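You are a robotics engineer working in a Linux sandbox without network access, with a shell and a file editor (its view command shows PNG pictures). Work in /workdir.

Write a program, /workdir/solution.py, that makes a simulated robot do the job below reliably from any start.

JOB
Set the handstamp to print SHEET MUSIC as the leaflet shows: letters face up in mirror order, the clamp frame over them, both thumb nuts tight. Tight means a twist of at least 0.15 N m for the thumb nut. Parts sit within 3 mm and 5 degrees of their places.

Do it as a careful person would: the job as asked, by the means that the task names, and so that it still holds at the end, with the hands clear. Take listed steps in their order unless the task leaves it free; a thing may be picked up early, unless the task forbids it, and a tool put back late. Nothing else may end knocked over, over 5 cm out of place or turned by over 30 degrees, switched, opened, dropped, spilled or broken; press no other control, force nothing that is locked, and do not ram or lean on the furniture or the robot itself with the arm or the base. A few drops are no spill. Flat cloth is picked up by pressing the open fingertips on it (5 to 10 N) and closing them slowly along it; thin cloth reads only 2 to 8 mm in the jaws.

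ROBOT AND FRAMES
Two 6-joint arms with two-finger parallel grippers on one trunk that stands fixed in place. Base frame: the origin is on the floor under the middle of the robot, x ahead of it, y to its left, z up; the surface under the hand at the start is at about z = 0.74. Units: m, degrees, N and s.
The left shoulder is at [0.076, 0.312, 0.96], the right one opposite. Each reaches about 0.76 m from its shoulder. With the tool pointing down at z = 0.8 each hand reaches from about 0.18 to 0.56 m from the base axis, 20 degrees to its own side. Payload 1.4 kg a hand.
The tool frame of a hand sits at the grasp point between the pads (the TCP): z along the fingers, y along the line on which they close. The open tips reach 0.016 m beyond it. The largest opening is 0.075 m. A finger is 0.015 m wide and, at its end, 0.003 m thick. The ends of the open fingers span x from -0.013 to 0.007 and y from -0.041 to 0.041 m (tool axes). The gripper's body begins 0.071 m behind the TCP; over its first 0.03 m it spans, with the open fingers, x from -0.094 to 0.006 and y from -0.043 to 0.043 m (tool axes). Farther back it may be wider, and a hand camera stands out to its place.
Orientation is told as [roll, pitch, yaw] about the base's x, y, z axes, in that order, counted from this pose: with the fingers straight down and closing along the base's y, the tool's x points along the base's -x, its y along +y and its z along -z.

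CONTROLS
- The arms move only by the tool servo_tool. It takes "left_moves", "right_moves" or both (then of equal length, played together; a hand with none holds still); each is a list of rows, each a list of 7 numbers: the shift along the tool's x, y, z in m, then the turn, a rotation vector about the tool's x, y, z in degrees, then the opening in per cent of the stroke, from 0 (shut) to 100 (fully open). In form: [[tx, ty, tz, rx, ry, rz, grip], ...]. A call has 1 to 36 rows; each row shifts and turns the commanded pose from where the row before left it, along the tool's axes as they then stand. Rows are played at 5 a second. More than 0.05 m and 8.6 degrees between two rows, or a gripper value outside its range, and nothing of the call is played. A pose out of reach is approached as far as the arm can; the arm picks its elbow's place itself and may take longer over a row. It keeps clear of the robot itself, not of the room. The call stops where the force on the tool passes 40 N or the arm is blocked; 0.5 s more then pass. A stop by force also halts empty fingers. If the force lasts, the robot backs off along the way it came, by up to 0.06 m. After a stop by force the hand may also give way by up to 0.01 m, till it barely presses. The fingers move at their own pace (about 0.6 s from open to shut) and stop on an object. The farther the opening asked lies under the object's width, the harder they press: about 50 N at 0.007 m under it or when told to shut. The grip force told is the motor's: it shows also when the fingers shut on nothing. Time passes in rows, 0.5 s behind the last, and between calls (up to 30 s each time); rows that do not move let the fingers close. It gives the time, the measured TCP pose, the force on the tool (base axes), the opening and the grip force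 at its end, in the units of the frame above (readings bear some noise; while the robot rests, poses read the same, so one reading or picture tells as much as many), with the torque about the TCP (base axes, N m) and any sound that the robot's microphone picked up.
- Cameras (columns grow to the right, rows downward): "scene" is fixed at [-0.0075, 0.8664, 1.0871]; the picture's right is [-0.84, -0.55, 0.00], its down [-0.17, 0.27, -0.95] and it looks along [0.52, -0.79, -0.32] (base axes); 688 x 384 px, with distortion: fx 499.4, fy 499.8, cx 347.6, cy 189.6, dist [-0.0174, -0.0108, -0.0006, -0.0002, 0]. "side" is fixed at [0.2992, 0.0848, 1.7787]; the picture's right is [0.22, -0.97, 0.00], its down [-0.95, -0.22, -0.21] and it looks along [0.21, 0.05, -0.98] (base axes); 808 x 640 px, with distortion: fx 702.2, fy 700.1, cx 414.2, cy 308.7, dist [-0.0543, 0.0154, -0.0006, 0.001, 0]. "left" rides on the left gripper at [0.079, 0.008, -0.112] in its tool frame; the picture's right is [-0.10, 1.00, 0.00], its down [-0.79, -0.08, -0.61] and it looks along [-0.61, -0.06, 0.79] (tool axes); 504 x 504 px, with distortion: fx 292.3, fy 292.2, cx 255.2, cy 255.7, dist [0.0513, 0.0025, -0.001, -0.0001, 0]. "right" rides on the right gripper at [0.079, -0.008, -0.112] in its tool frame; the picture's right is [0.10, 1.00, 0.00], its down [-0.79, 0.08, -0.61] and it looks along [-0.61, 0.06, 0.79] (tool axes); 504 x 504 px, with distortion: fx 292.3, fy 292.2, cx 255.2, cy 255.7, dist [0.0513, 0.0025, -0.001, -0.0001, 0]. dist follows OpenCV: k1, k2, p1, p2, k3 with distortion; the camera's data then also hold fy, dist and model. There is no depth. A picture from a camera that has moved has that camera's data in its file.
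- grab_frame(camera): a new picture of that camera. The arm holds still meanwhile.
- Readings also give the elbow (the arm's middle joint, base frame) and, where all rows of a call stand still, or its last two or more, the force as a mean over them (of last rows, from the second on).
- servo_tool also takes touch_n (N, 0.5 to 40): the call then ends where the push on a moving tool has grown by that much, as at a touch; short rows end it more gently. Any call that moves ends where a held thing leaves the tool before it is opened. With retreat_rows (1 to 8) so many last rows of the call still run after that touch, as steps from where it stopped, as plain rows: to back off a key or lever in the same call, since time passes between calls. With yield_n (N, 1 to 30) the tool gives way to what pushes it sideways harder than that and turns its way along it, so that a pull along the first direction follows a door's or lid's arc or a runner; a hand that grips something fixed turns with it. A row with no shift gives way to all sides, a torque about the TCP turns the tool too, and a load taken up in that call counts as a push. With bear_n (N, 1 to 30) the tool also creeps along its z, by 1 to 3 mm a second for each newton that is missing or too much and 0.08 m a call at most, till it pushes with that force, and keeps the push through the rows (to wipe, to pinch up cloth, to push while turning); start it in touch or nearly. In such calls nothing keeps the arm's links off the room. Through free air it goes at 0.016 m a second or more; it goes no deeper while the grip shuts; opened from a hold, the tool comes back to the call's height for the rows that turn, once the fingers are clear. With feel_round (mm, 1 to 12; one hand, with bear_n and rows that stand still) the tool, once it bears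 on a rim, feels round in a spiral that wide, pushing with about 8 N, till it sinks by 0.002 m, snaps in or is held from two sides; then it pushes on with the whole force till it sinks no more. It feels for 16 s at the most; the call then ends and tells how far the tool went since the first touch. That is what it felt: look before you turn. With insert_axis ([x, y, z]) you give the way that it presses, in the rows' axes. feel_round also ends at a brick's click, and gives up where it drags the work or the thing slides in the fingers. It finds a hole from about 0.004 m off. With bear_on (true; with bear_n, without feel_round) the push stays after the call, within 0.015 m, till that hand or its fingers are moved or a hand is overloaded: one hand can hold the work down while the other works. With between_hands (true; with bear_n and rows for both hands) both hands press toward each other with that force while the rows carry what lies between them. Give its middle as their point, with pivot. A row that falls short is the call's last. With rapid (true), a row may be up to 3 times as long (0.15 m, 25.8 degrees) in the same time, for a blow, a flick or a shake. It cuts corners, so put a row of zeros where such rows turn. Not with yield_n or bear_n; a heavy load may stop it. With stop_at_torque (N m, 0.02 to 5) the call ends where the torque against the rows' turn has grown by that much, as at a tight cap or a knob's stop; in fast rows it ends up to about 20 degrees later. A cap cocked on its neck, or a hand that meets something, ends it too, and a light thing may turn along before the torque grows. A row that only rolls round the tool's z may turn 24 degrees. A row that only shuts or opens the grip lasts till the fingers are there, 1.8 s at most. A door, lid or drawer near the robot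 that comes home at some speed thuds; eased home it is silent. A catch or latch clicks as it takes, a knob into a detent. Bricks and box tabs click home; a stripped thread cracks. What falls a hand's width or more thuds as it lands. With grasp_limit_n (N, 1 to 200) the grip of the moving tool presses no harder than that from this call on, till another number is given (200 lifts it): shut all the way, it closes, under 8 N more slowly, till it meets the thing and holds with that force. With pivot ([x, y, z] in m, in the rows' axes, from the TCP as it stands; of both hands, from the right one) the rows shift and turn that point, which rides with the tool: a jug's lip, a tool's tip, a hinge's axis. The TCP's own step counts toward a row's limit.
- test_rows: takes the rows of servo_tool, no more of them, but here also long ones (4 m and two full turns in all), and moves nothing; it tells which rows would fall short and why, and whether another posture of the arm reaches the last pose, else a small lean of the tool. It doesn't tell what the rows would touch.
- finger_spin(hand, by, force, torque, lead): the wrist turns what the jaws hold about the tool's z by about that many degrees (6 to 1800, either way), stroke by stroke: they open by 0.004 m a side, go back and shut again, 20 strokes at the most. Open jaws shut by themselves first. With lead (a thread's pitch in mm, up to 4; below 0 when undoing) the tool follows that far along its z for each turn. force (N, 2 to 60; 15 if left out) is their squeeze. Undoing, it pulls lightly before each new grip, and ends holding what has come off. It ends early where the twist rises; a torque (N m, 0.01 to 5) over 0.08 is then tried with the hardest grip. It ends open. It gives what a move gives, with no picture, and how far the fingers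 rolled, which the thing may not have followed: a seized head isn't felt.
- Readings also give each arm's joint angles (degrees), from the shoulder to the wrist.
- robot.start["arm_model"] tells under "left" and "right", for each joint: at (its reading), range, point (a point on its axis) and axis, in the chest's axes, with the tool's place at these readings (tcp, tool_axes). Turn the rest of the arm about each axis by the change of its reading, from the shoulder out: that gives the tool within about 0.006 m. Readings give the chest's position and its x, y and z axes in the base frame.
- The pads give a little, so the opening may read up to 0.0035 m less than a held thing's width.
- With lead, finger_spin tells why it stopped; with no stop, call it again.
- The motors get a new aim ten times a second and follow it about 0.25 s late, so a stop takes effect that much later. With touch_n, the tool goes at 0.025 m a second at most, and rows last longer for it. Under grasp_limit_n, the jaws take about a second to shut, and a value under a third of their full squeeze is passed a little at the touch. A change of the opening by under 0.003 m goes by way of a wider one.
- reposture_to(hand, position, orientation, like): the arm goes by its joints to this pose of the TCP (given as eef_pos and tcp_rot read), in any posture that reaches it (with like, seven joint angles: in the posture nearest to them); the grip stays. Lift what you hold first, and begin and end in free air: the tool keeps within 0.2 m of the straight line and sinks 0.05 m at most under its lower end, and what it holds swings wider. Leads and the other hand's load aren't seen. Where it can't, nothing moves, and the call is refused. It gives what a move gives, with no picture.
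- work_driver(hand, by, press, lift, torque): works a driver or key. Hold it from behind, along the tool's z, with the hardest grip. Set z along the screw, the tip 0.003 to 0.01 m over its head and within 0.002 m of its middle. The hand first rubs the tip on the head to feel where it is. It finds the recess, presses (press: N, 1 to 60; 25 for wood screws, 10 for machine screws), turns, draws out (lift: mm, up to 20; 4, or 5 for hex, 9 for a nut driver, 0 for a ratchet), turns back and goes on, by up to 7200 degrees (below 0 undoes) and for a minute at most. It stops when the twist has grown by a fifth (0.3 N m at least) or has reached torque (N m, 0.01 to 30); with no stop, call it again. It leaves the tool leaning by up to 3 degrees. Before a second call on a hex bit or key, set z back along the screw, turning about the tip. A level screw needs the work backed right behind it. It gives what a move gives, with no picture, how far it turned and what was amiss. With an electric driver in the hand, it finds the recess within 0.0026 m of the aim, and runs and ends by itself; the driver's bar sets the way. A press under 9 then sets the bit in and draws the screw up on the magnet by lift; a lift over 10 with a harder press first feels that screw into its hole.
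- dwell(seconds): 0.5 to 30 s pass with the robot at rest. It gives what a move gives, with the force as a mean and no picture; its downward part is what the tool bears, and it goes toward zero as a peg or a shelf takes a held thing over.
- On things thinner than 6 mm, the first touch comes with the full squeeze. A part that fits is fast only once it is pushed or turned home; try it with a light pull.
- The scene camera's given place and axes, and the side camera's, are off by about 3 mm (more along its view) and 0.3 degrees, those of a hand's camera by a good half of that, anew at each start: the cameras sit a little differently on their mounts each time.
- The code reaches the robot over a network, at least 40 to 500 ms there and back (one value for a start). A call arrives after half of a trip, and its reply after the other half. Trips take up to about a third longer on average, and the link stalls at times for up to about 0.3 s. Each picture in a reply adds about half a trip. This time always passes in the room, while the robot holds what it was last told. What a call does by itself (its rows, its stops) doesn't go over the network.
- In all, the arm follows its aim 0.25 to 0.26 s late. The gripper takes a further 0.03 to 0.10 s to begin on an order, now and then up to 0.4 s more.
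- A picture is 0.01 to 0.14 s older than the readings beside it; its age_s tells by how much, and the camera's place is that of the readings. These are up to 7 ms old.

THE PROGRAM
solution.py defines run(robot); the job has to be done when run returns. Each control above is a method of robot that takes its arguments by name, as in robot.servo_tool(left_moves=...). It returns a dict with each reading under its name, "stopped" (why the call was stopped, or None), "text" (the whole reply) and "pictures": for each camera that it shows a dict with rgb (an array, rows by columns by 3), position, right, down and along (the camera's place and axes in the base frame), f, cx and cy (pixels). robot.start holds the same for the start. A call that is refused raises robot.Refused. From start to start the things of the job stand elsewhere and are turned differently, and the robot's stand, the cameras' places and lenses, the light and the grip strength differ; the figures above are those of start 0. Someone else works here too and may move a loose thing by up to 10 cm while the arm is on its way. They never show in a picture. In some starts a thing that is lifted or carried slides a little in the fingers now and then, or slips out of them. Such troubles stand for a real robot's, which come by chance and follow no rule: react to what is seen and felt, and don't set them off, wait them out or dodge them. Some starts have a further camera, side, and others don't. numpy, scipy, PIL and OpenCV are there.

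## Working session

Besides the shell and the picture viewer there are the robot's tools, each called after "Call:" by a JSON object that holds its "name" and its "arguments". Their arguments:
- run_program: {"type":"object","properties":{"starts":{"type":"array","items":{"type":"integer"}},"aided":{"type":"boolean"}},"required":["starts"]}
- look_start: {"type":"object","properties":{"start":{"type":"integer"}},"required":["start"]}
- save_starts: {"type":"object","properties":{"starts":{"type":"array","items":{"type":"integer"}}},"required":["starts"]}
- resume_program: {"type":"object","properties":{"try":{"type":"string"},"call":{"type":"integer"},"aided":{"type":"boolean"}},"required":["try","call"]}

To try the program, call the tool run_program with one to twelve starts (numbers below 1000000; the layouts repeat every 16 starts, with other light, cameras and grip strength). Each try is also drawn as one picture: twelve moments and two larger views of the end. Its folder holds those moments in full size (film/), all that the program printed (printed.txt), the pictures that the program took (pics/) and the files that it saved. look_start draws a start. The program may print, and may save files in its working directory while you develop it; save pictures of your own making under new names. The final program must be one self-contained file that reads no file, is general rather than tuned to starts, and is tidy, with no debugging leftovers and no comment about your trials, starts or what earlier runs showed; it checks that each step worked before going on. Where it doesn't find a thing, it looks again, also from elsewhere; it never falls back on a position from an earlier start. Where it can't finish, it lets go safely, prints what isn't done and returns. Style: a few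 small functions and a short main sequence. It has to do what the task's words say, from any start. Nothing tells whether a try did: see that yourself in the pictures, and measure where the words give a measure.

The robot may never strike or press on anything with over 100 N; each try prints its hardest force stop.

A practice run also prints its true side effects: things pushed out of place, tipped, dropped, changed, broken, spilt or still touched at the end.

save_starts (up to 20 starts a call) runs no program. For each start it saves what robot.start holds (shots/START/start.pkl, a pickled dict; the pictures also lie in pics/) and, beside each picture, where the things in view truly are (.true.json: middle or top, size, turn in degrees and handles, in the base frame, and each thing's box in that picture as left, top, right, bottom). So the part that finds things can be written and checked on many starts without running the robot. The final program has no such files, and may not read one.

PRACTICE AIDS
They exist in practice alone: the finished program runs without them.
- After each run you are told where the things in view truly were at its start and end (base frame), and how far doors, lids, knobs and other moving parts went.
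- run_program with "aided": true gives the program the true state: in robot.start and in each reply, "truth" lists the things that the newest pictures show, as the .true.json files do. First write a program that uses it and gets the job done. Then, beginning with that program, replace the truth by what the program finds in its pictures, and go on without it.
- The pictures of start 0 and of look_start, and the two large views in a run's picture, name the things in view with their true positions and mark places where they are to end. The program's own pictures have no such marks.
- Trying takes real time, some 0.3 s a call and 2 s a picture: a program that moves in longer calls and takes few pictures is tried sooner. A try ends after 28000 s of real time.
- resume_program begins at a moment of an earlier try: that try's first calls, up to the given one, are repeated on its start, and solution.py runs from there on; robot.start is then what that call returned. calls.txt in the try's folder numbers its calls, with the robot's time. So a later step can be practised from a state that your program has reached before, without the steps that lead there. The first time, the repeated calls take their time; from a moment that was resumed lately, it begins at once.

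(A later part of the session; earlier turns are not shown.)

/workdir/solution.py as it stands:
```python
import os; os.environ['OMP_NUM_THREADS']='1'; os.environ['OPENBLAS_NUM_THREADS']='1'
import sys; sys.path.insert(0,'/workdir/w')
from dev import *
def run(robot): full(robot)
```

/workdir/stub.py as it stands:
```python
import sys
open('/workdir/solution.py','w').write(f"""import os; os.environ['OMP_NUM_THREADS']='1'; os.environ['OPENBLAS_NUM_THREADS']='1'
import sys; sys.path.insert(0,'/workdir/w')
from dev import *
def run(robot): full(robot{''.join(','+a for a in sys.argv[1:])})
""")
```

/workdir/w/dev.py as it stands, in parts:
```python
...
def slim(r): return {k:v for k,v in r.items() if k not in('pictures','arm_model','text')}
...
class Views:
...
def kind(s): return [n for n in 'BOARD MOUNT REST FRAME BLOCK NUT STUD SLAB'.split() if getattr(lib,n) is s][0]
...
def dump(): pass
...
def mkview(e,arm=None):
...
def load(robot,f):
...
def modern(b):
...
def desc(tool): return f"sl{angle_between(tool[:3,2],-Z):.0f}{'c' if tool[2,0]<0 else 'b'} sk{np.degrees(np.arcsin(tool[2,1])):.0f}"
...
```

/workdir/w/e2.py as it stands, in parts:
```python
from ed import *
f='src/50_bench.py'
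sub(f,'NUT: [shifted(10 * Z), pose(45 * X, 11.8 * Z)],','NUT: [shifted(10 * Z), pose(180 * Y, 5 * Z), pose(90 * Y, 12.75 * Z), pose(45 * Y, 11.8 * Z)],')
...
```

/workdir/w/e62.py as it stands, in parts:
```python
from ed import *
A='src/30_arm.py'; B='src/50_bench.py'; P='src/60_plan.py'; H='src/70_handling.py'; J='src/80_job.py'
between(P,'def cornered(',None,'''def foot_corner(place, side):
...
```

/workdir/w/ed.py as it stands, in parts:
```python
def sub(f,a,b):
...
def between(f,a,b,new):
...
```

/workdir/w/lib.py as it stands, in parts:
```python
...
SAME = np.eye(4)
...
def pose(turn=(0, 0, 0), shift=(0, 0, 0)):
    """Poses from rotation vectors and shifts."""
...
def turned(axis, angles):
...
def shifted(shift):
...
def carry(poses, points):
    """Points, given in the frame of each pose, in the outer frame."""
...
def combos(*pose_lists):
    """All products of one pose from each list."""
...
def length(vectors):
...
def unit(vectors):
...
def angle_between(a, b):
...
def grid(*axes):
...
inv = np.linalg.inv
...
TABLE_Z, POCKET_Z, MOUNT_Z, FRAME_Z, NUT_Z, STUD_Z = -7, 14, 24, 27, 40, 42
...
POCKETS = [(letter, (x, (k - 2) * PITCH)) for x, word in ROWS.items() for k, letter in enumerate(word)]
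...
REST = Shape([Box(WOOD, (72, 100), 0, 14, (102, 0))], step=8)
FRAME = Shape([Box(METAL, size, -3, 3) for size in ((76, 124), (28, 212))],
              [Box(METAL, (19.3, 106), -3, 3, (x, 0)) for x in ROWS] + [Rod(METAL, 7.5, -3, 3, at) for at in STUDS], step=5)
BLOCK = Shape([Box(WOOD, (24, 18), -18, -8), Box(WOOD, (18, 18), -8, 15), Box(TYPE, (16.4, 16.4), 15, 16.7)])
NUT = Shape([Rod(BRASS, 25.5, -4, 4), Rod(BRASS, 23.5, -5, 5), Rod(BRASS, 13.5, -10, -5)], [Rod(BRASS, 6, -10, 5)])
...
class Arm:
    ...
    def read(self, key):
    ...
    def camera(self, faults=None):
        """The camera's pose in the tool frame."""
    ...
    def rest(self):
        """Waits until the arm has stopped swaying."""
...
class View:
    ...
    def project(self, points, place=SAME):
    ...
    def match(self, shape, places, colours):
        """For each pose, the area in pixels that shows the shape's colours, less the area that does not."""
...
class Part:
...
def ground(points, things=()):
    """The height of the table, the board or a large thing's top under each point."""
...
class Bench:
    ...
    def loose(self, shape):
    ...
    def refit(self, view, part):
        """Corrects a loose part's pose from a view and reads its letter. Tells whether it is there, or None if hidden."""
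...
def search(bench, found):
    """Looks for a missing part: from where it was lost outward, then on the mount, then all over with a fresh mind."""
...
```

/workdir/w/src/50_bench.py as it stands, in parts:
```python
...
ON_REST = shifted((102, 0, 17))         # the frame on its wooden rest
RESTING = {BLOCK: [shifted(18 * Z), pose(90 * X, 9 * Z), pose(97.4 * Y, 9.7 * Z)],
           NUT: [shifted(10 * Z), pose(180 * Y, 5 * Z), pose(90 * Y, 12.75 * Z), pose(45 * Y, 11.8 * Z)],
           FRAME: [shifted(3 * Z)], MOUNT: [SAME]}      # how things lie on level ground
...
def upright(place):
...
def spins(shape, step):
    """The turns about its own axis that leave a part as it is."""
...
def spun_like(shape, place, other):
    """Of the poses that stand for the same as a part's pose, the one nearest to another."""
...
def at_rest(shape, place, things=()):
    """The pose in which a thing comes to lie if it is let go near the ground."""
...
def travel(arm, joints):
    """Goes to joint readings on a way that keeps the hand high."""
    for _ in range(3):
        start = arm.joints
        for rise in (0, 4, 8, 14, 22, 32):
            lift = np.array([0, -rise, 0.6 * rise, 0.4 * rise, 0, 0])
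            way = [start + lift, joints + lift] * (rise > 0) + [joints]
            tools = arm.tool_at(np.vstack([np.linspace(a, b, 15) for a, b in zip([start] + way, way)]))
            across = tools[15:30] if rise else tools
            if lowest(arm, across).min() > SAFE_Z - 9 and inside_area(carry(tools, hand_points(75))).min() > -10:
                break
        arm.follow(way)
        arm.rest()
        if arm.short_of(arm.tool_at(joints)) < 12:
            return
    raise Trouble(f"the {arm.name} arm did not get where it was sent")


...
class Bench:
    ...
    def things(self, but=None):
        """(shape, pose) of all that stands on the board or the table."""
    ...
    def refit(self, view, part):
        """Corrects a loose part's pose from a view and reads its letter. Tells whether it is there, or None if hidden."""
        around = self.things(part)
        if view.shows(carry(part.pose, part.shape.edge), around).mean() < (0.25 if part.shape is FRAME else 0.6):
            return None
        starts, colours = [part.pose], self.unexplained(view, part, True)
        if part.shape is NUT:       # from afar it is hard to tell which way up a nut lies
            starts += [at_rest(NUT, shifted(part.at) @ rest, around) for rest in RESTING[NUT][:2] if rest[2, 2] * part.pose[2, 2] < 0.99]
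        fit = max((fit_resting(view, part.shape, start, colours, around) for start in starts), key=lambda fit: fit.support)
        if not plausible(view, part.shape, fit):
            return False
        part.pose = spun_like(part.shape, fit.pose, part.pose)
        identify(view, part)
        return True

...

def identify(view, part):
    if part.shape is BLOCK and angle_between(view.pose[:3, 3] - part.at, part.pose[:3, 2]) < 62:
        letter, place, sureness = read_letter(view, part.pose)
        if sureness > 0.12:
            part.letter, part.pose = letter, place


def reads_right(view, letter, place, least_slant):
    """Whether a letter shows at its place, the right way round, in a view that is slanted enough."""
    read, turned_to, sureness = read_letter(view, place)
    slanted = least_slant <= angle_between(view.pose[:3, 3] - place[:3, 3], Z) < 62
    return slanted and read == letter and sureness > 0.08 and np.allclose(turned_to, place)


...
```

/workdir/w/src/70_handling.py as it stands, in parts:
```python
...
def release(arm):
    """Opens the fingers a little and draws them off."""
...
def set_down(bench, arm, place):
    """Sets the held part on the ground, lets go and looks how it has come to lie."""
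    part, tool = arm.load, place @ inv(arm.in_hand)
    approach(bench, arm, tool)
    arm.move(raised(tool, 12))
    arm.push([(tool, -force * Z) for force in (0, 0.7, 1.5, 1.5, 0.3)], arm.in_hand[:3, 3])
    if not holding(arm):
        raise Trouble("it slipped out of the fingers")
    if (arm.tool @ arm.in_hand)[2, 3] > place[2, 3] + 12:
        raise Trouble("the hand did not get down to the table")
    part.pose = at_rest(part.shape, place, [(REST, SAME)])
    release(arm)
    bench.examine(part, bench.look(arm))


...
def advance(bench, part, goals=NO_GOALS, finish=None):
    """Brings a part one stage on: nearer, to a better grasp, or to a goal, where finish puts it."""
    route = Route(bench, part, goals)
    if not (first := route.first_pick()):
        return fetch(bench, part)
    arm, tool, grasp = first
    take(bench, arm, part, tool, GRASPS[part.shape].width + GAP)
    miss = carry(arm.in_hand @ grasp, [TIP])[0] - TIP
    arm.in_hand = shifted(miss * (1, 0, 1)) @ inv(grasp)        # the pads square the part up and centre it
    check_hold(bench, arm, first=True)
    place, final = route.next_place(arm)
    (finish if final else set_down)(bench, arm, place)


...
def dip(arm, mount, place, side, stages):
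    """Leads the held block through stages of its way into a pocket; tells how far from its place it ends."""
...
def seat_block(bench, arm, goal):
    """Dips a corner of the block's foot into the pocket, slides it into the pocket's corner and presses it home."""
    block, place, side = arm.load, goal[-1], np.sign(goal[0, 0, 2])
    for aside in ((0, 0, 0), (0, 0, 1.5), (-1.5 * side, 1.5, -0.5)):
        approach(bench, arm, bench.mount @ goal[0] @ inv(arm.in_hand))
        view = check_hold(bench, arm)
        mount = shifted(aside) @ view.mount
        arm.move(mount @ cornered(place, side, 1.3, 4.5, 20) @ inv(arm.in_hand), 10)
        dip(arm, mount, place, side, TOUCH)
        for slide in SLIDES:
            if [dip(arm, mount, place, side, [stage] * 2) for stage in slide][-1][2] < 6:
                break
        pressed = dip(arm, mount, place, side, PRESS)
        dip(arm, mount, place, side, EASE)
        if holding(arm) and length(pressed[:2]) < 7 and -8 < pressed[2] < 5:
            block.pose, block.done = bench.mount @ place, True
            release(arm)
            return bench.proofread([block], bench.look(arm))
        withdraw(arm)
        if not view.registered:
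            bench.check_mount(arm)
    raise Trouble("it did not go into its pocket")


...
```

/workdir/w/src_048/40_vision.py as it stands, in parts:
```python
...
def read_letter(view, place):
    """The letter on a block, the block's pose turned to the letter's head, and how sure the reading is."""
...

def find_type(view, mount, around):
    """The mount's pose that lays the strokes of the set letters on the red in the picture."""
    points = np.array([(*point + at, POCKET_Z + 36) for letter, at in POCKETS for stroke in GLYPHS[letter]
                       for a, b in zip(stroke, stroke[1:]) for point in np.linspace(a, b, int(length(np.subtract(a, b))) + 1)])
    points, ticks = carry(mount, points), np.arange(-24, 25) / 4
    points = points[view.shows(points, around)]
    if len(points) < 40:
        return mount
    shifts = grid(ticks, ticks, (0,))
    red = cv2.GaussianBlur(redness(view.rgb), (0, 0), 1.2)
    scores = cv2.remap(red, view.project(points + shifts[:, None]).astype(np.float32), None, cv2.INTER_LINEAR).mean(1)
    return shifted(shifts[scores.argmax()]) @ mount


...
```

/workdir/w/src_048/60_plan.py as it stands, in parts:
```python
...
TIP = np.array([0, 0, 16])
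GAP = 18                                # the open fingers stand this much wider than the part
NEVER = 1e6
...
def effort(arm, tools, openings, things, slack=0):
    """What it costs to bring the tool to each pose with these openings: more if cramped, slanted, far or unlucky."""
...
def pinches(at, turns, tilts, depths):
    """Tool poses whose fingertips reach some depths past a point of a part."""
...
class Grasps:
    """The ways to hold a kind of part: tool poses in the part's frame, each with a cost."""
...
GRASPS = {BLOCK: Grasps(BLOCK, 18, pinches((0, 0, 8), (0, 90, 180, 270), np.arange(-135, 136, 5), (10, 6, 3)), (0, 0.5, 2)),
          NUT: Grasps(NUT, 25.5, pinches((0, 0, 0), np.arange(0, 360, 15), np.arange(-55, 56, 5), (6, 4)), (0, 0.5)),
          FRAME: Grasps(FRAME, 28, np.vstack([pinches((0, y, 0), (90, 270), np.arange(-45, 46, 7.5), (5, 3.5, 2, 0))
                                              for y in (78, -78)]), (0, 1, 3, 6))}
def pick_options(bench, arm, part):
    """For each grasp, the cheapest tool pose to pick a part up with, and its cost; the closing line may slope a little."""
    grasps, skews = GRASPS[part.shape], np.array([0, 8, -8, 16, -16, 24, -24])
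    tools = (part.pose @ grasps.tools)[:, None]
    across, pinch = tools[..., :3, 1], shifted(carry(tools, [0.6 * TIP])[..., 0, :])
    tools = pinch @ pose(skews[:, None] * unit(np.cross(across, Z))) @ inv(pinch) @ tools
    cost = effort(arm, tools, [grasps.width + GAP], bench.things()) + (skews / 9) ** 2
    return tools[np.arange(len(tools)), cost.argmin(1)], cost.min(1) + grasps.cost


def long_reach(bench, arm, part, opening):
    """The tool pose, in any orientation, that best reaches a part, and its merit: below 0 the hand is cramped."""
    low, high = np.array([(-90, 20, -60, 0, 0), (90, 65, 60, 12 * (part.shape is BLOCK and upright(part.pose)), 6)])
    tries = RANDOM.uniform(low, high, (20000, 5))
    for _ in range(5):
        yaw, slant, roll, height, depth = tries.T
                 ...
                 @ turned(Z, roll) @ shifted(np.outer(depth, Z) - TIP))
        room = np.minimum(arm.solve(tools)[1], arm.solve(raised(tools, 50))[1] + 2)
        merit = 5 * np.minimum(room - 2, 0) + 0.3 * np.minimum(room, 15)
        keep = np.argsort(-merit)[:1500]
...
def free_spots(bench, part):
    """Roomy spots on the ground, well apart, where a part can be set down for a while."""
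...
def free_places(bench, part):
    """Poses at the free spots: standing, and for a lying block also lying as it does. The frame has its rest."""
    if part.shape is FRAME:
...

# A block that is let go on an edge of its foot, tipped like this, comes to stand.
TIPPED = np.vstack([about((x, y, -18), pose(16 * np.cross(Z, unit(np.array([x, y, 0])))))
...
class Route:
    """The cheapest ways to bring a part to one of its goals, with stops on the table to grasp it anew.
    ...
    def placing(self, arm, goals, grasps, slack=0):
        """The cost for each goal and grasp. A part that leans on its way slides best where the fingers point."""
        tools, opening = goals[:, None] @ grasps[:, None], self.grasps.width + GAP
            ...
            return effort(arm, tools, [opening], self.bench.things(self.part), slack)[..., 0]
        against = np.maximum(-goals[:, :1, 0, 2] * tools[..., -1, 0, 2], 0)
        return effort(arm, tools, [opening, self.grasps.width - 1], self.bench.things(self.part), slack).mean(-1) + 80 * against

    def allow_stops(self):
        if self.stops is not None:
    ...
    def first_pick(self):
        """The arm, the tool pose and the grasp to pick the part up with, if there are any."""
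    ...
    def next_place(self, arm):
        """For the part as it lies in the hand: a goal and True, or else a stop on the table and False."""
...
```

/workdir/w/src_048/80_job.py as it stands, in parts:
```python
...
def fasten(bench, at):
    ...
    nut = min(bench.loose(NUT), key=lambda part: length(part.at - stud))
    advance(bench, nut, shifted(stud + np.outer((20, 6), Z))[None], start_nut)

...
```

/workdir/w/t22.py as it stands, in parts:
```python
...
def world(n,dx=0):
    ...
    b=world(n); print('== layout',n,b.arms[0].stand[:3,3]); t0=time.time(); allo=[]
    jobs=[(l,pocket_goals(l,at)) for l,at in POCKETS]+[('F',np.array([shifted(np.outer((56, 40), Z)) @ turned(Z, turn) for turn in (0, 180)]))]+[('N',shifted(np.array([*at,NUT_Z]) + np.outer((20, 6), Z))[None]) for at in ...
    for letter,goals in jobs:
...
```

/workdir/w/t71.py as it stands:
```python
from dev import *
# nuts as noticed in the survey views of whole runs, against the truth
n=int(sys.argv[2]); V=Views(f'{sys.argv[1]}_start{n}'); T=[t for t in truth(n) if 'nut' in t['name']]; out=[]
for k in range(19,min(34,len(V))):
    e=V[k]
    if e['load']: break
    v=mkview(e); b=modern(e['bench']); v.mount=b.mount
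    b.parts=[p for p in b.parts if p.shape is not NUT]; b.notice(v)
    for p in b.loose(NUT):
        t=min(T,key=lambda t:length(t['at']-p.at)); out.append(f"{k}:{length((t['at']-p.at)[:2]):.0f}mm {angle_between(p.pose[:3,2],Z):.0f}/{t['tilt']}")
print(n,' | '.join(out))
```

View /workdir/w/a.png

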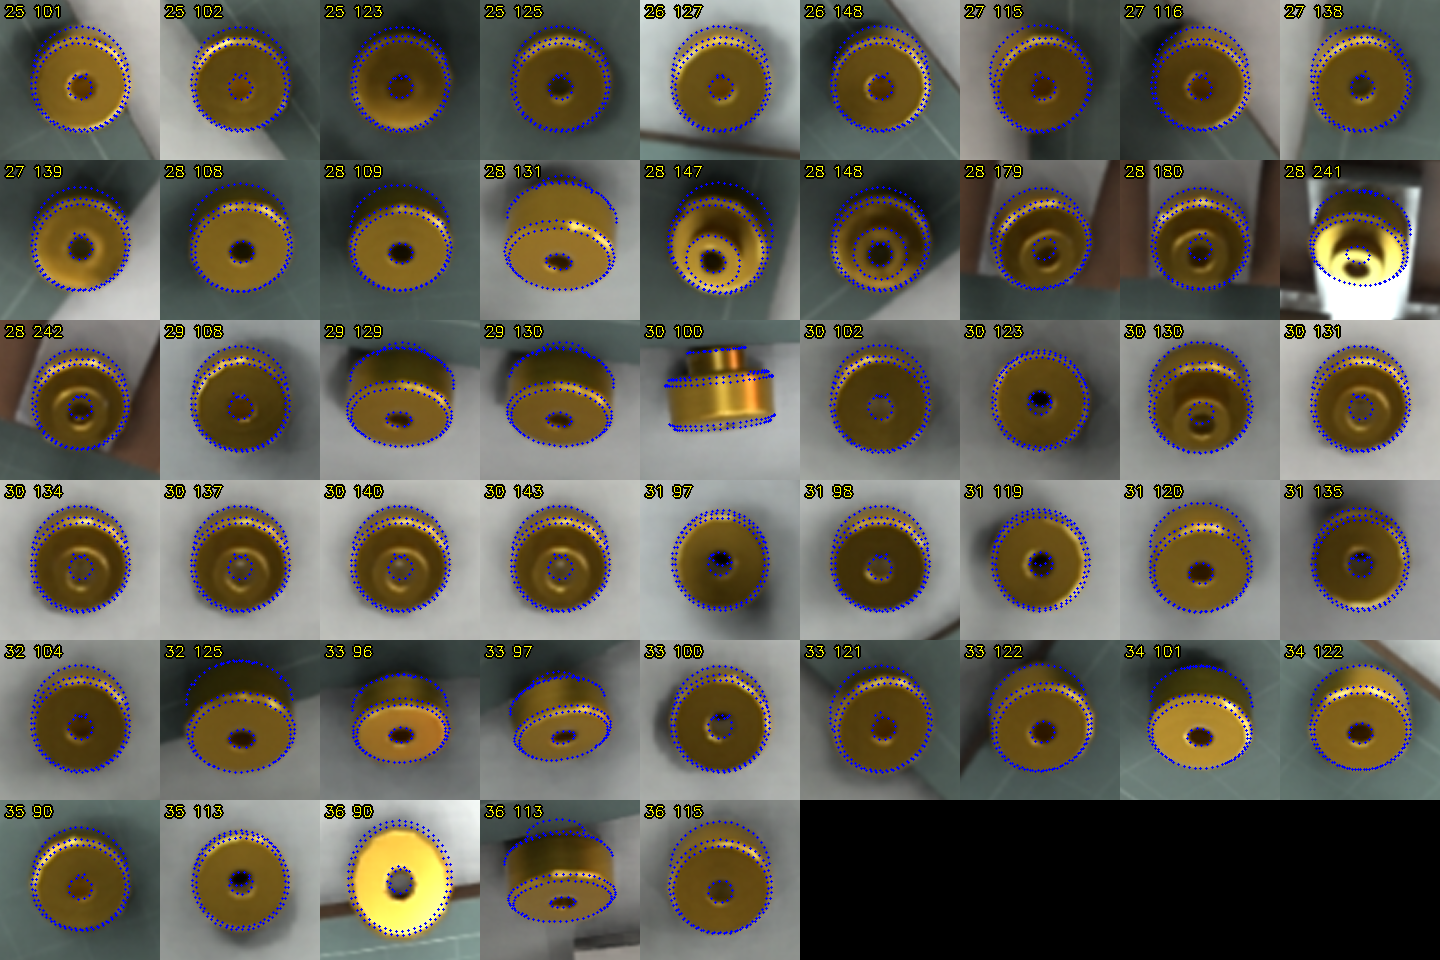

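```bash
cd /workdir/w; cat > t77.py <<'E'
from dev import *
import re
D=[]
for f in sorted(glob.glob(f'/workdir/runs/04[08]_*/log.txt')):
    run=f.split('/')[3]; V=Views(run); n=0
    for l in open(f):
        m=re.match(r'c\d+ v(\d+) \d+s take \w+ NUT None \[(.*)\]',l)
        if not m: continue
        n+=1
        if n>12: break
        k=int(m[1]); at=np.array(m[2].split(),float)
        if k>=len(V): continue
        e=V[k]; v=mkview(e); b=modern(e['bench']); v.mount=b.mount
        if not b.loose(NUT): continue
        p=min(b.loose(NUT),key=lambda p:length(p.at-at)); r=b.refit(v,p)
        if r: v.colours=None; v.arm=None; D.append((run,k,v,p.pose))
pickle.dump(D,open('nuts.pkl','wb')); print(len(D))
E
OMP_NUM_THREADS=1 python3 t77.py
cat > t78.py <<'E'
from dev import *
D=pickle.load(open('nuts.pkl','rb'))
def measure(view,place):
    up=np.sign(place[:3,2]@(view.pose[:3,3]-place[:3,3]))
    rings=carry(turned(Z,np.arange(0,360,15)),grid(np.arange(5,9.6,0.5),(0,),(5*up,)))
    g=np.log(cv2.remap(view.rgb[...,1],view.project(rings,place).astype(np.float32),None,cv2.INTER_LINEAR)+10)
    d=np.abs(g[:,3:]-g[:,:-3]).max(1)
    c=np.abs(g[:,4:]-2*g[:,2:-2]+g[:,:-4]).max(1)
    return np.median(d),np.percentile(d,30),np.median(c),np.percentile(c,30)
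R=sorted((measure(v,P),run,k,P[2,2],angle_between(v.pose[:3,3]-P[:3,3],P[:3,2])) for run,k,v,P in D)
for m,run,k,z,a in R[::6]+R[-32:]: print(run,k,np.round(m,3),'%.2f %.0f'%(z,a))
E
OMP_NUM_THREADS=1 python3 t78.py
```

```text
94
040_start16 123 [0.01 0.01 0.01 0.01] 1.00 46
048_start36 113 [0.01 0.01 0.01 0.01] 0.99 68
040_start14 120 [0.01 0.01 0.01 0.01] 1.00 54
048_start34 122 [0.02 0.01 0.02 0.01] 1.00 38
048_start33 122 [0.02 0.01 0.02 0.02] 1.00 35
048_start27 115 [0.02 0.02 0.02 0.02] 1.00 27
040_start18 126 [0.02 0.01 0.02 0.01] 1.00 25
040_start21 94 [0.03 0.02 0.03 0.02] 1.00 23
048_start32 104 [0.03 0.02 0.02 0.02] 1.00 22
048_start31 98 [0.03 0.03 0.03 0.02] 1.00 23
040_start19 88 [0.04 0.03 0.03 0.03] 1.00 23
040_start21 93 [0.06 0.03 0.04 0.03] 1.00 24
048_start30 100 [0.07 0.05 0.04 0.02] 0.74 93
048_start27 139 [0.15 0.12 0.06 0.05] 1.00 24
048_start30 134 [0.34 0.18 0.24 0.12] 1.00 23
048_start28 242 [0.39 0.25 0.36 0.2 ] 1.00 22
048_start30 123 [0.04 0.04 0.03 0.03] 1.00 8
040_start15 106 [0.05 0.05 0.03 0.02] 1.00 18
048_start27 116 [0.05 0.04 0.03 0.03] 1.00 26
048_start31 119 [0.05 0.03 0.05 0.03] 1.00 10
040_start21 93 [0.06 0.03 0.04 0.03] 1.00 24
040_start14 113 [0.06 0.05 0.04 0.03] 0.74 91
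040_start14 113 [0.06 0.05 0.04 0.03] 0.74 91
040_start14 112 [0.07 0.04 0.03 0.02] 0.73 93
040_start14 116 [0.07 0.05 0.05 0.03] 0.74 92
040_start14 116 [0.07 0.06 0.04 0.03] 0.74 92
048_start30 100 [0.07 0.05 0.04 0.02] 0.74 93
048_start31 97 [0.08 0.05 0.02 0.01] 1.00 10
048_start31 135 [0.09 0.05 0.06 0.03] 1.00 16
048_start25 123 [0.11 0.08 0.05 0.03] 1.00 19
040_start17 98 [0.11 0.1  0.07 0.04] -0.76 162
040_start17 129 [0.14 0.1  0.07 0.04] 1.00 19
048_start27 139 [0.15 0.12 0.06 0.05] 1.00 24
048_start30 130 [0.3  0.19 0.22 0.19] -1.00 145
048_start28 147 [0.31 0.2  0.33 0.26] -1.00 149
048_start30 146 [0.32 0.18 0.22 0.15] 1.00 23
048_start30 149 [0.34 0.21 0.29 0.16] 1.00 23
048_start30 140 [0.34 0.2  0.25 0.16] 1.00 23
048_start30 134 [0.34 0.18 0.24 0.12] 1.00 23
048_start30 131 [0.34 0.2  0.26 0.17] 1.00 23
048_start30 143 [0.34 0.23 0.25 0.17] 1.00 23
048_start28 148 [0.35 0.28 0.24 0.19] -1.00 160
048_start30 152 [0.38 0.18 0.29 0.16] 1.00 23
048_start30 137 [0.39 0.22 0.29 0.17] 1.00 23
048_start28 242 [0.39 0.25 0.36 0.2 ] 1.00 22
048_start28 180 [0.45 0.28 0.4  0.2 ] 1.00 26
048_start28 179 [0.46 0.26 0.32 0.22] 1.00 29
048_start28 241 [0.68 0.34 0.42 0.26] 1.00 46
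```

```bash
cd /workdir/w; cat > e3.py <<'E'
from ed import *
f='src/50_bench.py'
between(f,'''        if part.shape is NUT:       # from afar''','''        fit = max((fit_resting''','''        if part.shape is NUT and abs(part.pose[2, 2]) < 0.99:       # from afar a standing nut may seem to lean
            starts.append(at_rest(NUT, shifted(part.at), around))
''')
between(f,'def identify(view, part):','def reads_right','''def identify(view, part):
    """Reads a block's letter, or tells which way up a nut lies, if a face is turned to the camera."""
    slant = angle_between(view.pose[:3, 3] - part.at, part.pose[:3, 2])
    if part.shape is BLOCK and slant < 62:
        letter, place, sureness = read_letter(view, part.pose)
        if sureness > 0.12:
            part.letter, part.pose = letter, place
    if part.shape is NUT and abs(slant - 90) > 35:
        face_up = part.pose @ turned(Y, 180 * (slant > 90))
        part.pose = face_up @ turned(Y, 180 * shows_hub(view, face_up))


''')
f='src/40_vision.py'
sub(f,'''def find_type(view''','''def shows_hub(view, place):
    """Whether the upper face of a nut bears the ring of its hub."""
    spokes = carry(turned(Z, np.arange(0, 360, 15)), grid(np.arange(5, 10, 0.5), (0,), (5,)))
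    shade = np.log(cv2.remap(view.rgb[..., 1], view.project(spokes, place).astype(np.float32), None, cv2.INTER_LINEAR) + 10)
    return np.median(np.abs(shade[:, 4:] - 2 * shade[:, 2:-2] + shade[:, :-4]).max(1)) > 0.13


def find_type(view''')
f='src/60_plan.py'
sub(f,'''          NUT: Grasps(NUT, 25.5, pinches((0, 0, 0), np.arange(0, 360, 15), np.arange(-55, 56, 5), (6, 4)), (0, 0.5)),
''','''          NUT: Grasps(NUT, 25.5, np.vstack([pinches((0, 0, 0), [0], np.arange(-115, 116, 5), (6, 4)),
                                            pinches((0, 0, -5), [0], np.arange(120, 241, 5), (7, 5))]), (0, 0.5)),
''')
between(f,'''    tools = (part.pose @ grasps.tools)[:, None]''','def long_reach','''    tools = (part.pose @ spins(part.shape, 15) @ grasps.tools[:, None])[:, :, None]
    across, pinch = tools[..., :3, 1], shifted(carry(tools, [0.6 * TIP])[..., 0, :])
    tools = pinch @ pose(skews[:, None] * unit(np.cross(across, Z))) @ inv(pinch) @ tools
    cost = effort(arm, tools, [grasps.width + GAP], bench.things()) + (skews / 9) ** 2
    tools, cost = tools.reshape(len(tools), -1, 4, 4), cost.reshape(len(tools), -1)
    return tools[np.arange(len(tools)), cost.argmin(1)], cost.min(1) + grasps.cost


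''')
sub(f,'merit = 5 * np.minimum(room - 2, 0) + 0.3 * np.minimum(room, 15)','merit = np.interp(room, (-200, 2, 10, 20), (-1000, 0, 4, 5.5))')
between(f,'''    """Poses at the free spots: standing''','# A block that is let go','''    """Poses at the free spots: standing, or lying on the way to that. The frame has its rest."""
    if part.shape is FRAME:
        return ON_REST @ turned(Z, (0, 180))
    rests = RESTING[part.shape][:1]
    if part.shape is BLOCK and not upright(part.pose):
        rests = rests + [at_rest(BLOCK, shifted(-part.at) @ part.pose)]
    if part.shape is NUT and part.pose[2, 2] < 0.5:
        rests = rests + list(RESTING[NUT][2] @ spins(NUT, 180))
    return combos(free_spots(bench, part), turned(Z, np.arange(0, 360, 30)), rests)


''')
between(f,'''        against = np.maximum(''','''    def allow_stops''','''        lean, pointing = goals[:, :1, 0, 2], tools[..., -1, :3, 2]
        awkward = 80 * np.maximum(-lean * pointing[..., 0], 0) + 1.5 * (lean > 0) + (np.maximum(angle_between(pointing, -Z) - 20, 0) / 10) ** 2
        return effort(arm, tools, [opening, self.grasps.width - 1], self.bench.things(self.part), slack).mean(-1) + awkward

''')
sub(f,'''"""The cost for each goal and grasp. A part that leans on its way slides best where the fingers point."""''',
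'''"""The cost for each goal and grasp. A part goes in best upright, sliding where the fingers point or else inward."""''')
sub(f,'''        for _ in range(3):
            leave = np.min([(h[:len(places)] + o + self.grasps.cost).min(1) for h, o in zip(holds, self.onward)], 0)
''','''        marks = places[:, :3, 2 * (self.part.shape is NUT):]
        alike = np.isclose(marks[:, None], marks, atol=0.01).all((2, 3))
        for _ in range(3):
            leave = np.min([(h[:len(places)] + o + self.grasps.cost).min(1) for h, o in zip(holds, self.onward)], 0)
            leave = np.where(alike, leave, NEVER).min(1)
''')
f='src/70_handling.py'
sub(f,'miss = carry(arm.in_hand @ grasp, [TIP])[0] - TIP','miss = carry(spun_like(part.shape, arm.in_hand, inv(grasp)) @ grasp, [TIP])[0] - TIP')
sub(f,'''    part.pose = at_rest(part.shape, place, [(REST, SAME)])
    release(arm)''','''    part.pose = at_rest(part.shape, place, [(REST, SAME)])
    arm.mishaps.append(arm.joints)
    release(arm)''')
sub(f,'''            if [dip(arm, mount, place, side, [stage] * 2) for stage in slide][-1][2] < 6:
''','''            left = [dip(arm, mount, place, side, [stage] * 2) for stage in slide][-1]
            if left[2] < 6 or length(left[:2]) > 14:
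''')
f='src/80_job.py'
sub(f,'shifted(stud + np.outer((20, 6), Z))[None]','shifted(stud + np.outer((20, 6), Z)) @ spins(NUT, 15)[:, None]')
E
python3 e3.py; python3 build.py; sed -i 's/shifted(np.array(\[\*at,NUT_Z\]) + np.outer((20, 6), Z))\[None\]/shifted(np.array([*at,NUT_Z]) + np.outer((20, 6), Z))@spins(NUT,15)[:,None]/' t22.py; time OMP_NUM_THREADS=1 python3 t22.py 0 1 12 14
```

```text
1755 lines
== layout 0 [-425.  150.  213.]
S:l36c/20>35c/65- H:l10b/31>10b/64- E:l24c/23>5c/59- E:l5c/41>5c/61- T:l0c/114>0c/65- M:l20b/54>54c/106,l0c/44>0c/56- U:r0c/42>0c/77,l5b/77>5b/77- S:l5b/96>5b/79- I:l3b/99>3b/56,l27b/72>54c/106,l0c/47>0c/78- C:l29c/19>25c/68- F:l8c/46>0c/74 N:l0c/85>0c/54 stl33sl0c/54 N:r40c/35>40c/74 stl33sl10c/45 25
== layout 1 [-475.  300.  213.]
S:r15b/49>15b/29- H:l45c/107>45c/30- E:l25b/86>25b/30- E:fetch5,l0c/46>0c/115,l20b/78>20b/29- T:l22b/43>15b/29- M:l30c/120>30c/24- U:r20c/41>20c/31- S:r26c/25>25c/32- I:l25c/109>25c/39- C:l36c/31>35c/54- F:r22b/22>15b/48 N:l9b/62>5b/40 stl33sl20c/29 N:r5b/61>5b/40 str33sl20c/29 7
== layout 12 [-475.  300.  213.]
S:r25c/72>25c/39+ H:l25b/30>25b/24- E:r9c/89>5c/107,l35b/37>55c/46- E:l35c/118>35c/25- T:l22b/50>59c/117,l15b/38>15b/29- M:l29c/31>25c/25- U:r0c/100>0c/76,r20c/96>20c/31- S:l32b/105>49c/107,l25c/63>25c/32- I:l25c/87>25c/39- C:r0c/68>0c/38,l15b/85>15b/53- F:r22b/22>15b/48 N:l10b/32>10b/44 stl33sl20c/29 N:r50c/30>50c/58 str33sl20c/29 42
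== layout 14 [-475.  200.  213.]
S:l30c/71>30c/27- H:fetch9,l25b/103>49c/117,l10b/65>10b/31- E:l24b/26>5b/30- E:l25c/81>25c/35- T:l50c/26>50c/91,l5b/83>5b/38- M:l15c/89>15c/35- U:r31c/33>30c/72,l5b/83>5b/51- S:r9b/30>5b/75,l5b/67>5b/54- I:l5b/57>5b/57- C:l45c/29>45c/66- F:l16c/32>0c/50 N:l40c/35>40c/82 stl33sl10c/46 N:l20b/56>20b/35 stl25sl30c/25 21
real	1m35.150s
user	1m20.874s
sys	0m14.225s
```

```bash
cd /workdir/w; sed -i 's/1.5 \* (lean > 0)/1.5 * (lean > 0.01)/' src/60_plan.py; cat > t73.py <<'E'
import re,glob,sys
rows=[]
for f in sorted(glob.glob(f'/workdir/runs/{sys.argv[1]}/log.txt')):
    L=open(f).read().splitlines()
    for i,l in enumerate(L):
        if 'start_nut' in l:
            H=[];end='?'
            for m in L[i+1:]:
                if '  held [' in m: H.append(m)
                elif ' turn ' in m: end='turn'; break
                elif 'fastening' in m: end=m.split(': ')[-1][:25]; break
            v=[float(x) for x in re.findall(r'-?\d+\.?\d*',H[-1].split('[')[1].split(']')[0])] if H else []
            rows.append((int(re.search(r'sl(\d+)',l)[1]),l.split()[-2],f.split('/')[3][9:],len(H)-1,end))
for r in sorted(rows): print(r[1:],end=' ')
E
python3 t73.py '04[08]_*'
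```

```text
('sl0b', '17', 4, 'turn') ('sl0b', '25', 1, 'turn') ('sl0b', '27', 3, 'turn') ('sl0c', '30', 1, 'turn') ('sl1b', '18', 3, 'turn') ('sl1b', '20', 1, 'turn') ('sl1b', '25', 2, 'turn') ('sl1c', '20', 5, 'turn') ('sl1c', '28', 1, 'turn') ('sl1c', '32', 1, 'turn') ('sl2b', '16', 2, 'turn') ('sl2b', '19', 1, 'turn') ('sl2c', '13', 2, 'turn') ('sl2c', '14', 1, 'turn') ('sl2c', '15', 1, 'turn') ('sl2c', '26', 1, 'turn') ('sl2c', '26', 2, 'turn') ('sl2c', '29', 1, 'turn') ('sl2c', '31', 1, 'turn') ('sl2c', '35', 3, 'turn') ('sl3b', '28', 1, 'it has come off its stud') ('sl3b', '31', 1, 'turn') ('sl3b', '33', 1, 'turn') ('sl3c', '21', 2, 'turn') ('sl3c', '28', 1, 'turn') ('sl5b', '17', 2, 'turn') ('sl5c', '27', 2, 'turn') ('sl6b', '15', 2, 'turn') ('sl8b', '19', 5, 'turn') ('sl11c', '23', 2, 'turn') ('sl15c', '33', 1, 'turn') ('sl15c', '36', 8, 'turn') ('sl18c', '18', 1, 'turn') ('sl19c', '16', 1, 'turn') ('sl19c', '23', 1, 'turn') ('sl19c', '28', 2, 'turn') ('sl19c', '31', 11, 'it did not go onto its st') ('sl19c', '34', 3, 'turn') ('sl21b', '36', 3, 'turn') ('sl22b', '30', -1, 'it slipped out of the fin') ('sl23b', '35', 1, 'turn') ('sl31c', '21', 1, 'turn') ('sl35c', '34', 1, 'turn') ('sl36c', '18', 11, 'it did not go onto its st') ('sl39c', '32', 1, 'turn') ('sl45c', '29', 4, 'turn') ('sl46c', '14', 1, 'turn') ('sl50c', '13', 3, 'turn') ('sl56c', '28', 10, 'it has come off its stud') 
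```

```bash
cd /workdir/w; cat > e4.py <<'E'
from ed import *
f='src/60_plan.py'
between(f,'''        awkward = 80''','''        return effort(arm, tools, [opening, self''','''        awkward = (80 * np.maximum(-lean * pointing[..., 0], 0) + 1.5 * (lean > 0.01)
                   + (angle_between(pointing, -Z) / (8 if self.part.shape is NUT else 16)) ** 2)
''')
E
python3 e4.py; python3 build.py; cat > t79.py <<'E'
from t22 import *
# flipping an upside-down / rim nut, offline
for n,at,rest in ((0,(-130,-200),1),(1,(-72,-96),1),(12,(-30,-153),2),(4,(60,150),1),(3,(0,-95),1)):
    b=world(n); b.parts=[Part(FRAME,shifted(27*Z),done=True)]+[Part(BLOCK,shifted((*a,32)),l,True) for l,a in POCKETS]
    g=30 if at==(0,-95) else ground(np.array([[*at,0.]]))[0]
    p=Part(NUT,shifted((*at,g))@turned(Z,37)@RESTING[NUT][rest]); b.parts.append(p); t0=time.time(); out=[]
    goals=shifted(np.array([0,-92,NUT_Z]) + np.outer((20, 6), Z))@spins(NUT,15)[:,None]
    for k in range(5):
        r=Route(b,p,goals); first=r.first_pick()
        if not first: out.append('none'); break
        arm,tool,g=first; arm.load=p; arm.in_hand=inv(g)
        P,goal=r.next_place(arm); P=P[-1] if goal else P; arm.load=None; t2=P@g; p.pose=P if goal else at_rest(p.shape,P)
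        out.append(f"{arm.name[0]} {desc(tool)} tip{carry(tool,[TIP])[0,2]:.0f} > {desc(t2)} {P[:3,3].round()} up{P[2,2]:.1f}")
        if goal: break
    print(n,' | '.join(out),round(time.time()-t0))
E
OMP_NUM_THREADS=1 python3 t79.py; for n in 25 27 33 36; do OMP_NUM_THREADS=1 python3 t71.py 048 $n; done
```

```text
1756 lines
0 l sl35b sk0 tip-1 > sl55c sk0 [ -50. -260.   13.] up0.0 | r sl35b sk0 tip9 > sl55c sk0 [ -50. -260.   10.] up1.0 | l sl8c sk-8 tip6 > sl0c sk0 [  0. -92.  46.] up1.0 2
1 l sl55c sk0 tip7 > sl35b sk0 [-230.  140.    6.] up0.0 | r sl50c sk0 tip3 > sl40b sk0 [  0. -92.  46.] up1.0 1
12 r sl5c sk0 tip7 > sl5c sk0 [-170.  -60.    6.] up0.0 | r sl50c sk0 tip3 > sl40b sk0 [  0. -92.  46.] up1.0 1
4 l sl35b sk-0 tip6 > sl55c sk0 [ -50. -300.   13.] up0.0 | r sl35b sk0 tip9 > sl55c sk0 [ -50. -200.   10.] up1.0 | l sl0c sk0 tip6 > sl0c sk0 [  0. -92.  46.] up1.0 1
3 r sl55c sk-0 tip37 > sl35b sk0 [-150. -120.    6.] up0.0 | r sl50c sk0 tip3 > sl40b sk0 [  0. -92.  46.] up1.0 2
25 19:1mm 0/0 | 20:0mm 0/0 | 20:1mm 15/0 | 21:2mm 40/0 | 23:2mm 0/0 | 24:3mm 0/0 | 30:3mm 0/0 | 31:3mm 0/0
27 19:2mm 31/0 | 20:2mm 0/0 | 22:1mm 13/0 | 23:1mm 24/0 | 27:2mm 11/0 | 27:5mm 14/0 | 31:3mm 13/0 | 32:4mm 3/0 | 32:6mm 0/0
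33 24:3mm 15/0 | 25:4mm 13/0 | 30:7mm 48/48 | 31:2mm 13/48 | 33:3mm 55/48
36 24:4mm 0/7 | 25:3mm 88/41 | 27:7mm 43/41 | 30:5mm 43/41 | 32:4mm 45/41
```

```bash
cd /workdir/w; sed -n 203,212p ../runs/048_start30/log.txt | cut -c1-200; cat > mk.py <<'E'
from dev import *
# checkpoint from a view: mk.py RUN view step
run,k,step=sys.argv[1],int(sys.argv[2]),sys.argv[3]
e=Views(run)[k]; b=e['bench']
for a in b.arms: a.reading=slim(a.reading)
d=f'/workdir/runs/{run}/v{k}'; os.makedirs(d,exist_ok=True)
pickle.dump((b,e['call']-1),open(f'{d}/step{step}.pkl','wb')); print(f"resume='{run}/v{k}/step{step}' call",e['call']-1,[(a.load and kind(a.load.shape),a.grip) for a in b.arms],[(kind(p.shape),p.at.round()) for p in b.parts if not p.done])
E
python3 mk.py 048_start30 129 13; sed -n 765,772p ../runs/048_start30/calls.txt | cut -c1-100; cd ..; python3 stub.py "resume='048_start30/v129/step13'"
```

```text
c739 v123 1819s take left NUT None [-212. -157.    3.] up1.00 sl20b sk-0 
c749 v125 1839s   held [   0.7    2.5   -0.2 -207.6 -156.1   70.9] mount [ 0.1 -1.1 -0.4 -0.1] - op 24.4
c749 v125 1839s start_nut sl22b sk2 
c750 v125 1842s STOP stopped in row 6 (left hand): the held thing left the tool; the commanded pose is now the measured one
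c758 v126 1854s fastening the right nut: it slipped out of the fingers
c759 v126 1856s search [ -4. -95.   0.] 
c771 v130 1889s take left NUT None [-208. -140.    4.] up0.72 sl19c sk2 
c774 v131 1897s fastening the right nut: it lies otherwise than it did
c774 v131 1897s take right NUT None [-208. -143.   -1.] up1.00 sl0b sk0 
c786 v133 1923s   held [   0.9    1.8   -0.4 -206.8 -142.3   72.4] mount [ 0.3 -1.6  0.2 -1.2] - op 24.7
resume='048_start30/v129/step13' call 770 [(None, 75.0), (None, 75.0)] []
765 1520.8 s grab_frame
766 1525.2 s servo_tool
767 1526.3 s dwell
768 1526.4 s grab_frame
769 1531.6 s servo_tool
770 1532.7 s dwell
771 1532.8 s grab_frame
772 1537.9 s servo_tool
```

Call:
{"name": "resume_program", "arguments": {"try": "048_start30", "call": 770}}

```text
start 30: the program ran to its end; ended at 3168 s after 811 calls; force stops 0; side effects: none; picture: runs/049_start30/film.png
truly, at the start (base frame, m): letter s block middle [0.396, -0.066, 0.758], turned 177.0 degrees; letter h block middle [0.486, 0.477, 0.749], turned -160.0 degrees; letter e block middle [0.522, -0.122, 0.765], turned -126.0 degrees; letter e block middle [0.417, -0.016, 0.758], turned -42.0 degrees; letter t block middle [0.721, 0.216, 0.758], turned 146.0 degrees; letter m block middle [0.45, 0.325, 0.765], turned 69.0 degrees; letter u block middle [0.608, -0.057, 0.765], turned 154.0 degrees; letter s block middle [0.629, -0.241, 0.765], turned -108.0 degrees; letter i block middle [0.416, 0.104, 0.758], turned 156.0 degrees; letter c block middle [0.469, -0.222, 0.765], turned -62.0 degrees; clamp frame middle [0.637, 0.1, 0.764], turned -90.0 degrees; thumb nut middle [0.695, 0.379, 0.75], turned -14.0 degrees; thumb nut middle [0.325, -0.055, 0.747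], turned -173.0 degrees; stamp mount middle [0.535, 0.1, 0.768], turned -90.0 degrees
truly, at the end (base frame, m): letter s block middle [0.513, 0.099, 0.779], turned -90.0 degrees; letter h block middle [0.553, 0.078, 0.779], turned -90.0 degrees; letter e block middle [0.553, 0.099, 0.779], turned -90.0 degrees; letter e block middle [0.553, 0.121, 0.779], turned -90.0 degrees; letter t block middle [0.553, 0.142, 0.779], turned -90.0 degrees; letter m block middle [0.513, 0.056, 0.779], turned -90.0 degrees; letter u block middle [0.513, 0.078, 0.779], turned -90.0 degrees; letter s block middle [0.553, 0.056, 0.779], turned -90.0 degrees; letter i block middle [0.513, 0.121, 0.779], turned -90.0 degrees; letter c block middle [0.513, 0.142, 0.779], turned -90.0 degrees; clamp frame middle [0.532, 0.099, 0.774], turned -90.0 degrees; thumb nut middle [0.533, 0.191, 0.784], turned -161.0 degrees; thumb nut middle [0.305, -0.119, 0.747], turned 106.0 degrees; closet door middle [0.277, -0.716, 1.056], slid to 0.88 (shut 0.0, open 0.88); pink t-shirt middle [0.589, -0.475, 0.775], its own corners (two of the hem, then the upper outer ends) [[0.508, -0.471, 0.742], [0.584, -0.452, 0.741], [0.605, -0.574, 0.741], [0.528, -0.402, 0.743]], the middle of its top edge [0.68, -0.528, 0.742], 17% lying open
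truly, parts that move: closet door slides from 0 (shut) to 880 (open) mm: 880 at the start, 880 to 880 on the way, 880 at the end
c1579 v94 3538s Stopped: fastening the right nut does not succeed. Not done: fastening the right nut.
```

```bash
cd /workdir
head -70 runs/049_start30/log.txt | cut -c1-170; wc -l runs/049_start30/log.txt
```

```text
== step13 call 770 t 1532.7 cpu 2
fastening the right nut | 
c770 v0 1759s search [ -4. -95.   0.] 
c814 v14 1869s fetch NUT None [-210. -146.   -3.] up-1.00 
c814 v14 1871s take right NUT None [-210. -146.   -3.] up-1.00 sl20c sk-0 
c823 v15 1892s set_down [-190. -120.   -0.] up-0.99 sl12c sk1 
c832 v16 1906s fetch NUT None [-189. -118.   -3.] up-1.00 
c832 v16 1908s take left NUT None [-189. -118.   -3.] up-1.00 sl20c sk-0 
c843 v17 1927s set_down [-190. -120.   -0.] up-0.99 sl12c sk0 
c852 v18 1941s fetch NUT None [-190. -121.   -3.] up-1.00 
c852 v18 1942s take right NUT None [-190. -121.   -3.] up-1.00 sl20c sk-0 
c862 v19 1959s set_down [-190. -120.   -0.] up-0.99 sl12c sk-0 
c871 v20 1974s fetch NUT None [-188. -120.   -1.] up-1.00 
c871 v20 1976s take left NUT None [-188. -120.   -1.] up-1.00 sl20c sk0 
c882 v21 1996s set_down [-230.   40.   -0.] up-0.99 sl13c sk0 
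c891 v22 2015s fetch NUT None [-229.   41.   -2.] up-1.00 
c891 v22 2017s take left NUT None [-229.   41.   -2.] up-1.00 sl20c sk0 
c900 v23 2036s set_down [-230. -220.   -0.] up-0.99 sl12c sk0 
c910 v24 2054s fetch NUT None [-228. -224.   -2.] up-1.00 
c910 v24 2056s take left NUT None [-228. -224.   -2.] up-1.00 sl20c sk0 
c920 v25 2086s set_down [-230.   40.   -0.] up-0.99 sl12c sk-0 
c930 v26 2114s fetch NUT None [-227.   40.   -2.] up-1.00 
c930 v26 2115s take right NUT None [-227.   40.   -2.] up-1.00 sl20c sk0 
c942 v27 2147s   short [-0.4  0.2  0. ] [ 0.1 -1.3 -5. ] dq [-0.1  0.5  0.2 -0.3  0.  -0.1] F [-0.3  0.2 -0.9]
c943 v27 2149s set_down [-230.   40.   -0.] up-0.99 sl12c sk-0 
c953 v28 2169s fetch NUT None [-229.   41.   -1.] up-1.00 
c953 v28 2171s take left NUT None [-229.   41.   -1.] up-1.00 sl20c sk0 
c964 v29 2198s set_down [-190. -120.   -0.] up-0.99 sl12c sk-0 
c974 v30 2226s fetch NUT None [-190. -121.   -3.] up-1.00 
c974 v30 2227s take right NUT None [-190. -121.   -3.] up-1.00 sl20c sk-0 
c984 v31 2264s set_down [-230. -220.   -0.] up-0.99 sl13c sk-1 
c993 v32 2284s fetch NUT None [-230. -220.   -4.] up-1.00 
c993 v32 2286s take left NUT None [-230. -220.   -4.] up-1.00 sl20c sk-0 
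c1005 v33 2318s set_down [-230.   40.   -0.] up-0.99 sl12c sk1 
c1014 v34 2346s fetch NUT None [-228.   38.   -2.] up-1.00 
c1014 v34 2347s take left NUT None [-228.   38.   -2.] up-1.00 sl20c sk-0 
c1022 v35 2374s set_down [-190. -120.   -0.] up-0.99 sl12c sk-0 
c1031 v36 2402s fetch NUT None [-190. -121.   -2.] up-1.00 
c1031 v36 2403s take left NUT None [-190. -121.   -2.] up-1.00 sl20c sk-0 
c1040 v37 2425s   short [ 0.6  0.6 -0. ] [-1.3  1.9 -4.5] dq [-0.1  0.6  0.   0.1 -0.1 -0.1] F [ 0.   1.  -0.5]
c1042 v37 2427s set_down [-230. -220.   -0.] up-0.99 sl12c sk-0 
c1052 v38 2440s fetch NUT None [-228. -221.   -3.] up-1.00 
c1052 v38 2441s take right NUT None [-228. -221.   -3.] up-1.00 sl20c sk-0 
c1061 v39 2455s set_down [-230.   40.   -2.] up-1.00 sl20c sk0 
c1070 v40 2471s fetch NUT None [-228.   42.   -1.] up-1.00 
c1070 v40 2473s take left NUT None [-228.   42.   -1.] up-1.00 sl20c sk0 
c1080 v41 2490s set_down [-130.   80.   -0.] up-0.99 sl12c sk0 
c1089 v42 2504s fetch NUT None [-128.   80.   -3.] up-1.00 
c1089 v42 2506s take left NUT None [-128.   80.   -3.] up-1.00 sl20c sk-0 
c1098 v43 2521s set_down [-230. -220.   -0.] up-0.99 sl12c sk-0 
c1107 v44 2536s fetch NUT None [-227. -221.   -2.] up-1.00 
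c1107 v44 2537s take left NUT None [-227. -221.   -2.] up-1.00 sl20c sk-0 
c1117 v45 2550s set_down [-230. -220.    1.] up-0.96 sl4c sk0 
c1126 v46 2564s fetch NUT None [-229. -218.   -3.] up-1.00 
c1126 v46 2565s take right NUT None [-229. -218.   -3.] up-1.00 sl20c sk-0 
c1139 v47 2588s set_down [-150.  -20.   -0.] up-0.99 sl12c sk-0 
c1149 v48 2606s fetch NUT None [-149.  -22.   -2.] up-1.00 
c1149 v48 2607s take right NUT None [-149.  -22.   -2.] up-1.00 sl20c sk0 
c1157 v49 2622s   short [-0.5  0.5 -0.1] [-0.3 -1.5 -4.9] dq [-0.1  0.8 -0.4  0.4 -0.1 -0. ] F [ 0.1  0.1 -1.9]
c1158 v49 2623s set_down [-130. -200.   -0.] up-0.99 sl13c sk-1 
c1168 v50 2641s fetch NUT None [-128. -201.   -3.] up-1.00 
c1168 v50 2642s take left NUT None [-128. -201.   -3.] up-1.00 sl20c sk-0 
c1179 v51 2668s   short [0.6 0.5 0.1] [-0.5  2.3 -4.7] dq [-0.1  0.6 -0.2  0.4  0.   0. ] F [-0.6  0.  -1.1]
c1180 v51 2670s set_down [-130.   80.   -0.] up-0.99 sl12c sk-0 
c1190 v52 2693s fetch NUT None [-128.   81.   -3.] up-1.00 
c1190 v52 2694s take left NUT None [-128.   81.   -3.] up-1.00 sl20c sk-0 
c1200 v53 2710s set_down [-130.   80.   -0.] up-0.99 sl12c sk-0 
c1209 v54 2728s fetch NUT None [-131.   77.   -3.] up-1.00 
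c1209 v54 2729s take left NUT None [-131.   77.   -3.] up-1.00 sl20c sk0 
c1218 v55 2751s set_down [-150.  -20.   -0.] up-0.99 sl12c sk-0 
130 runs/049_start30/log.txt
```

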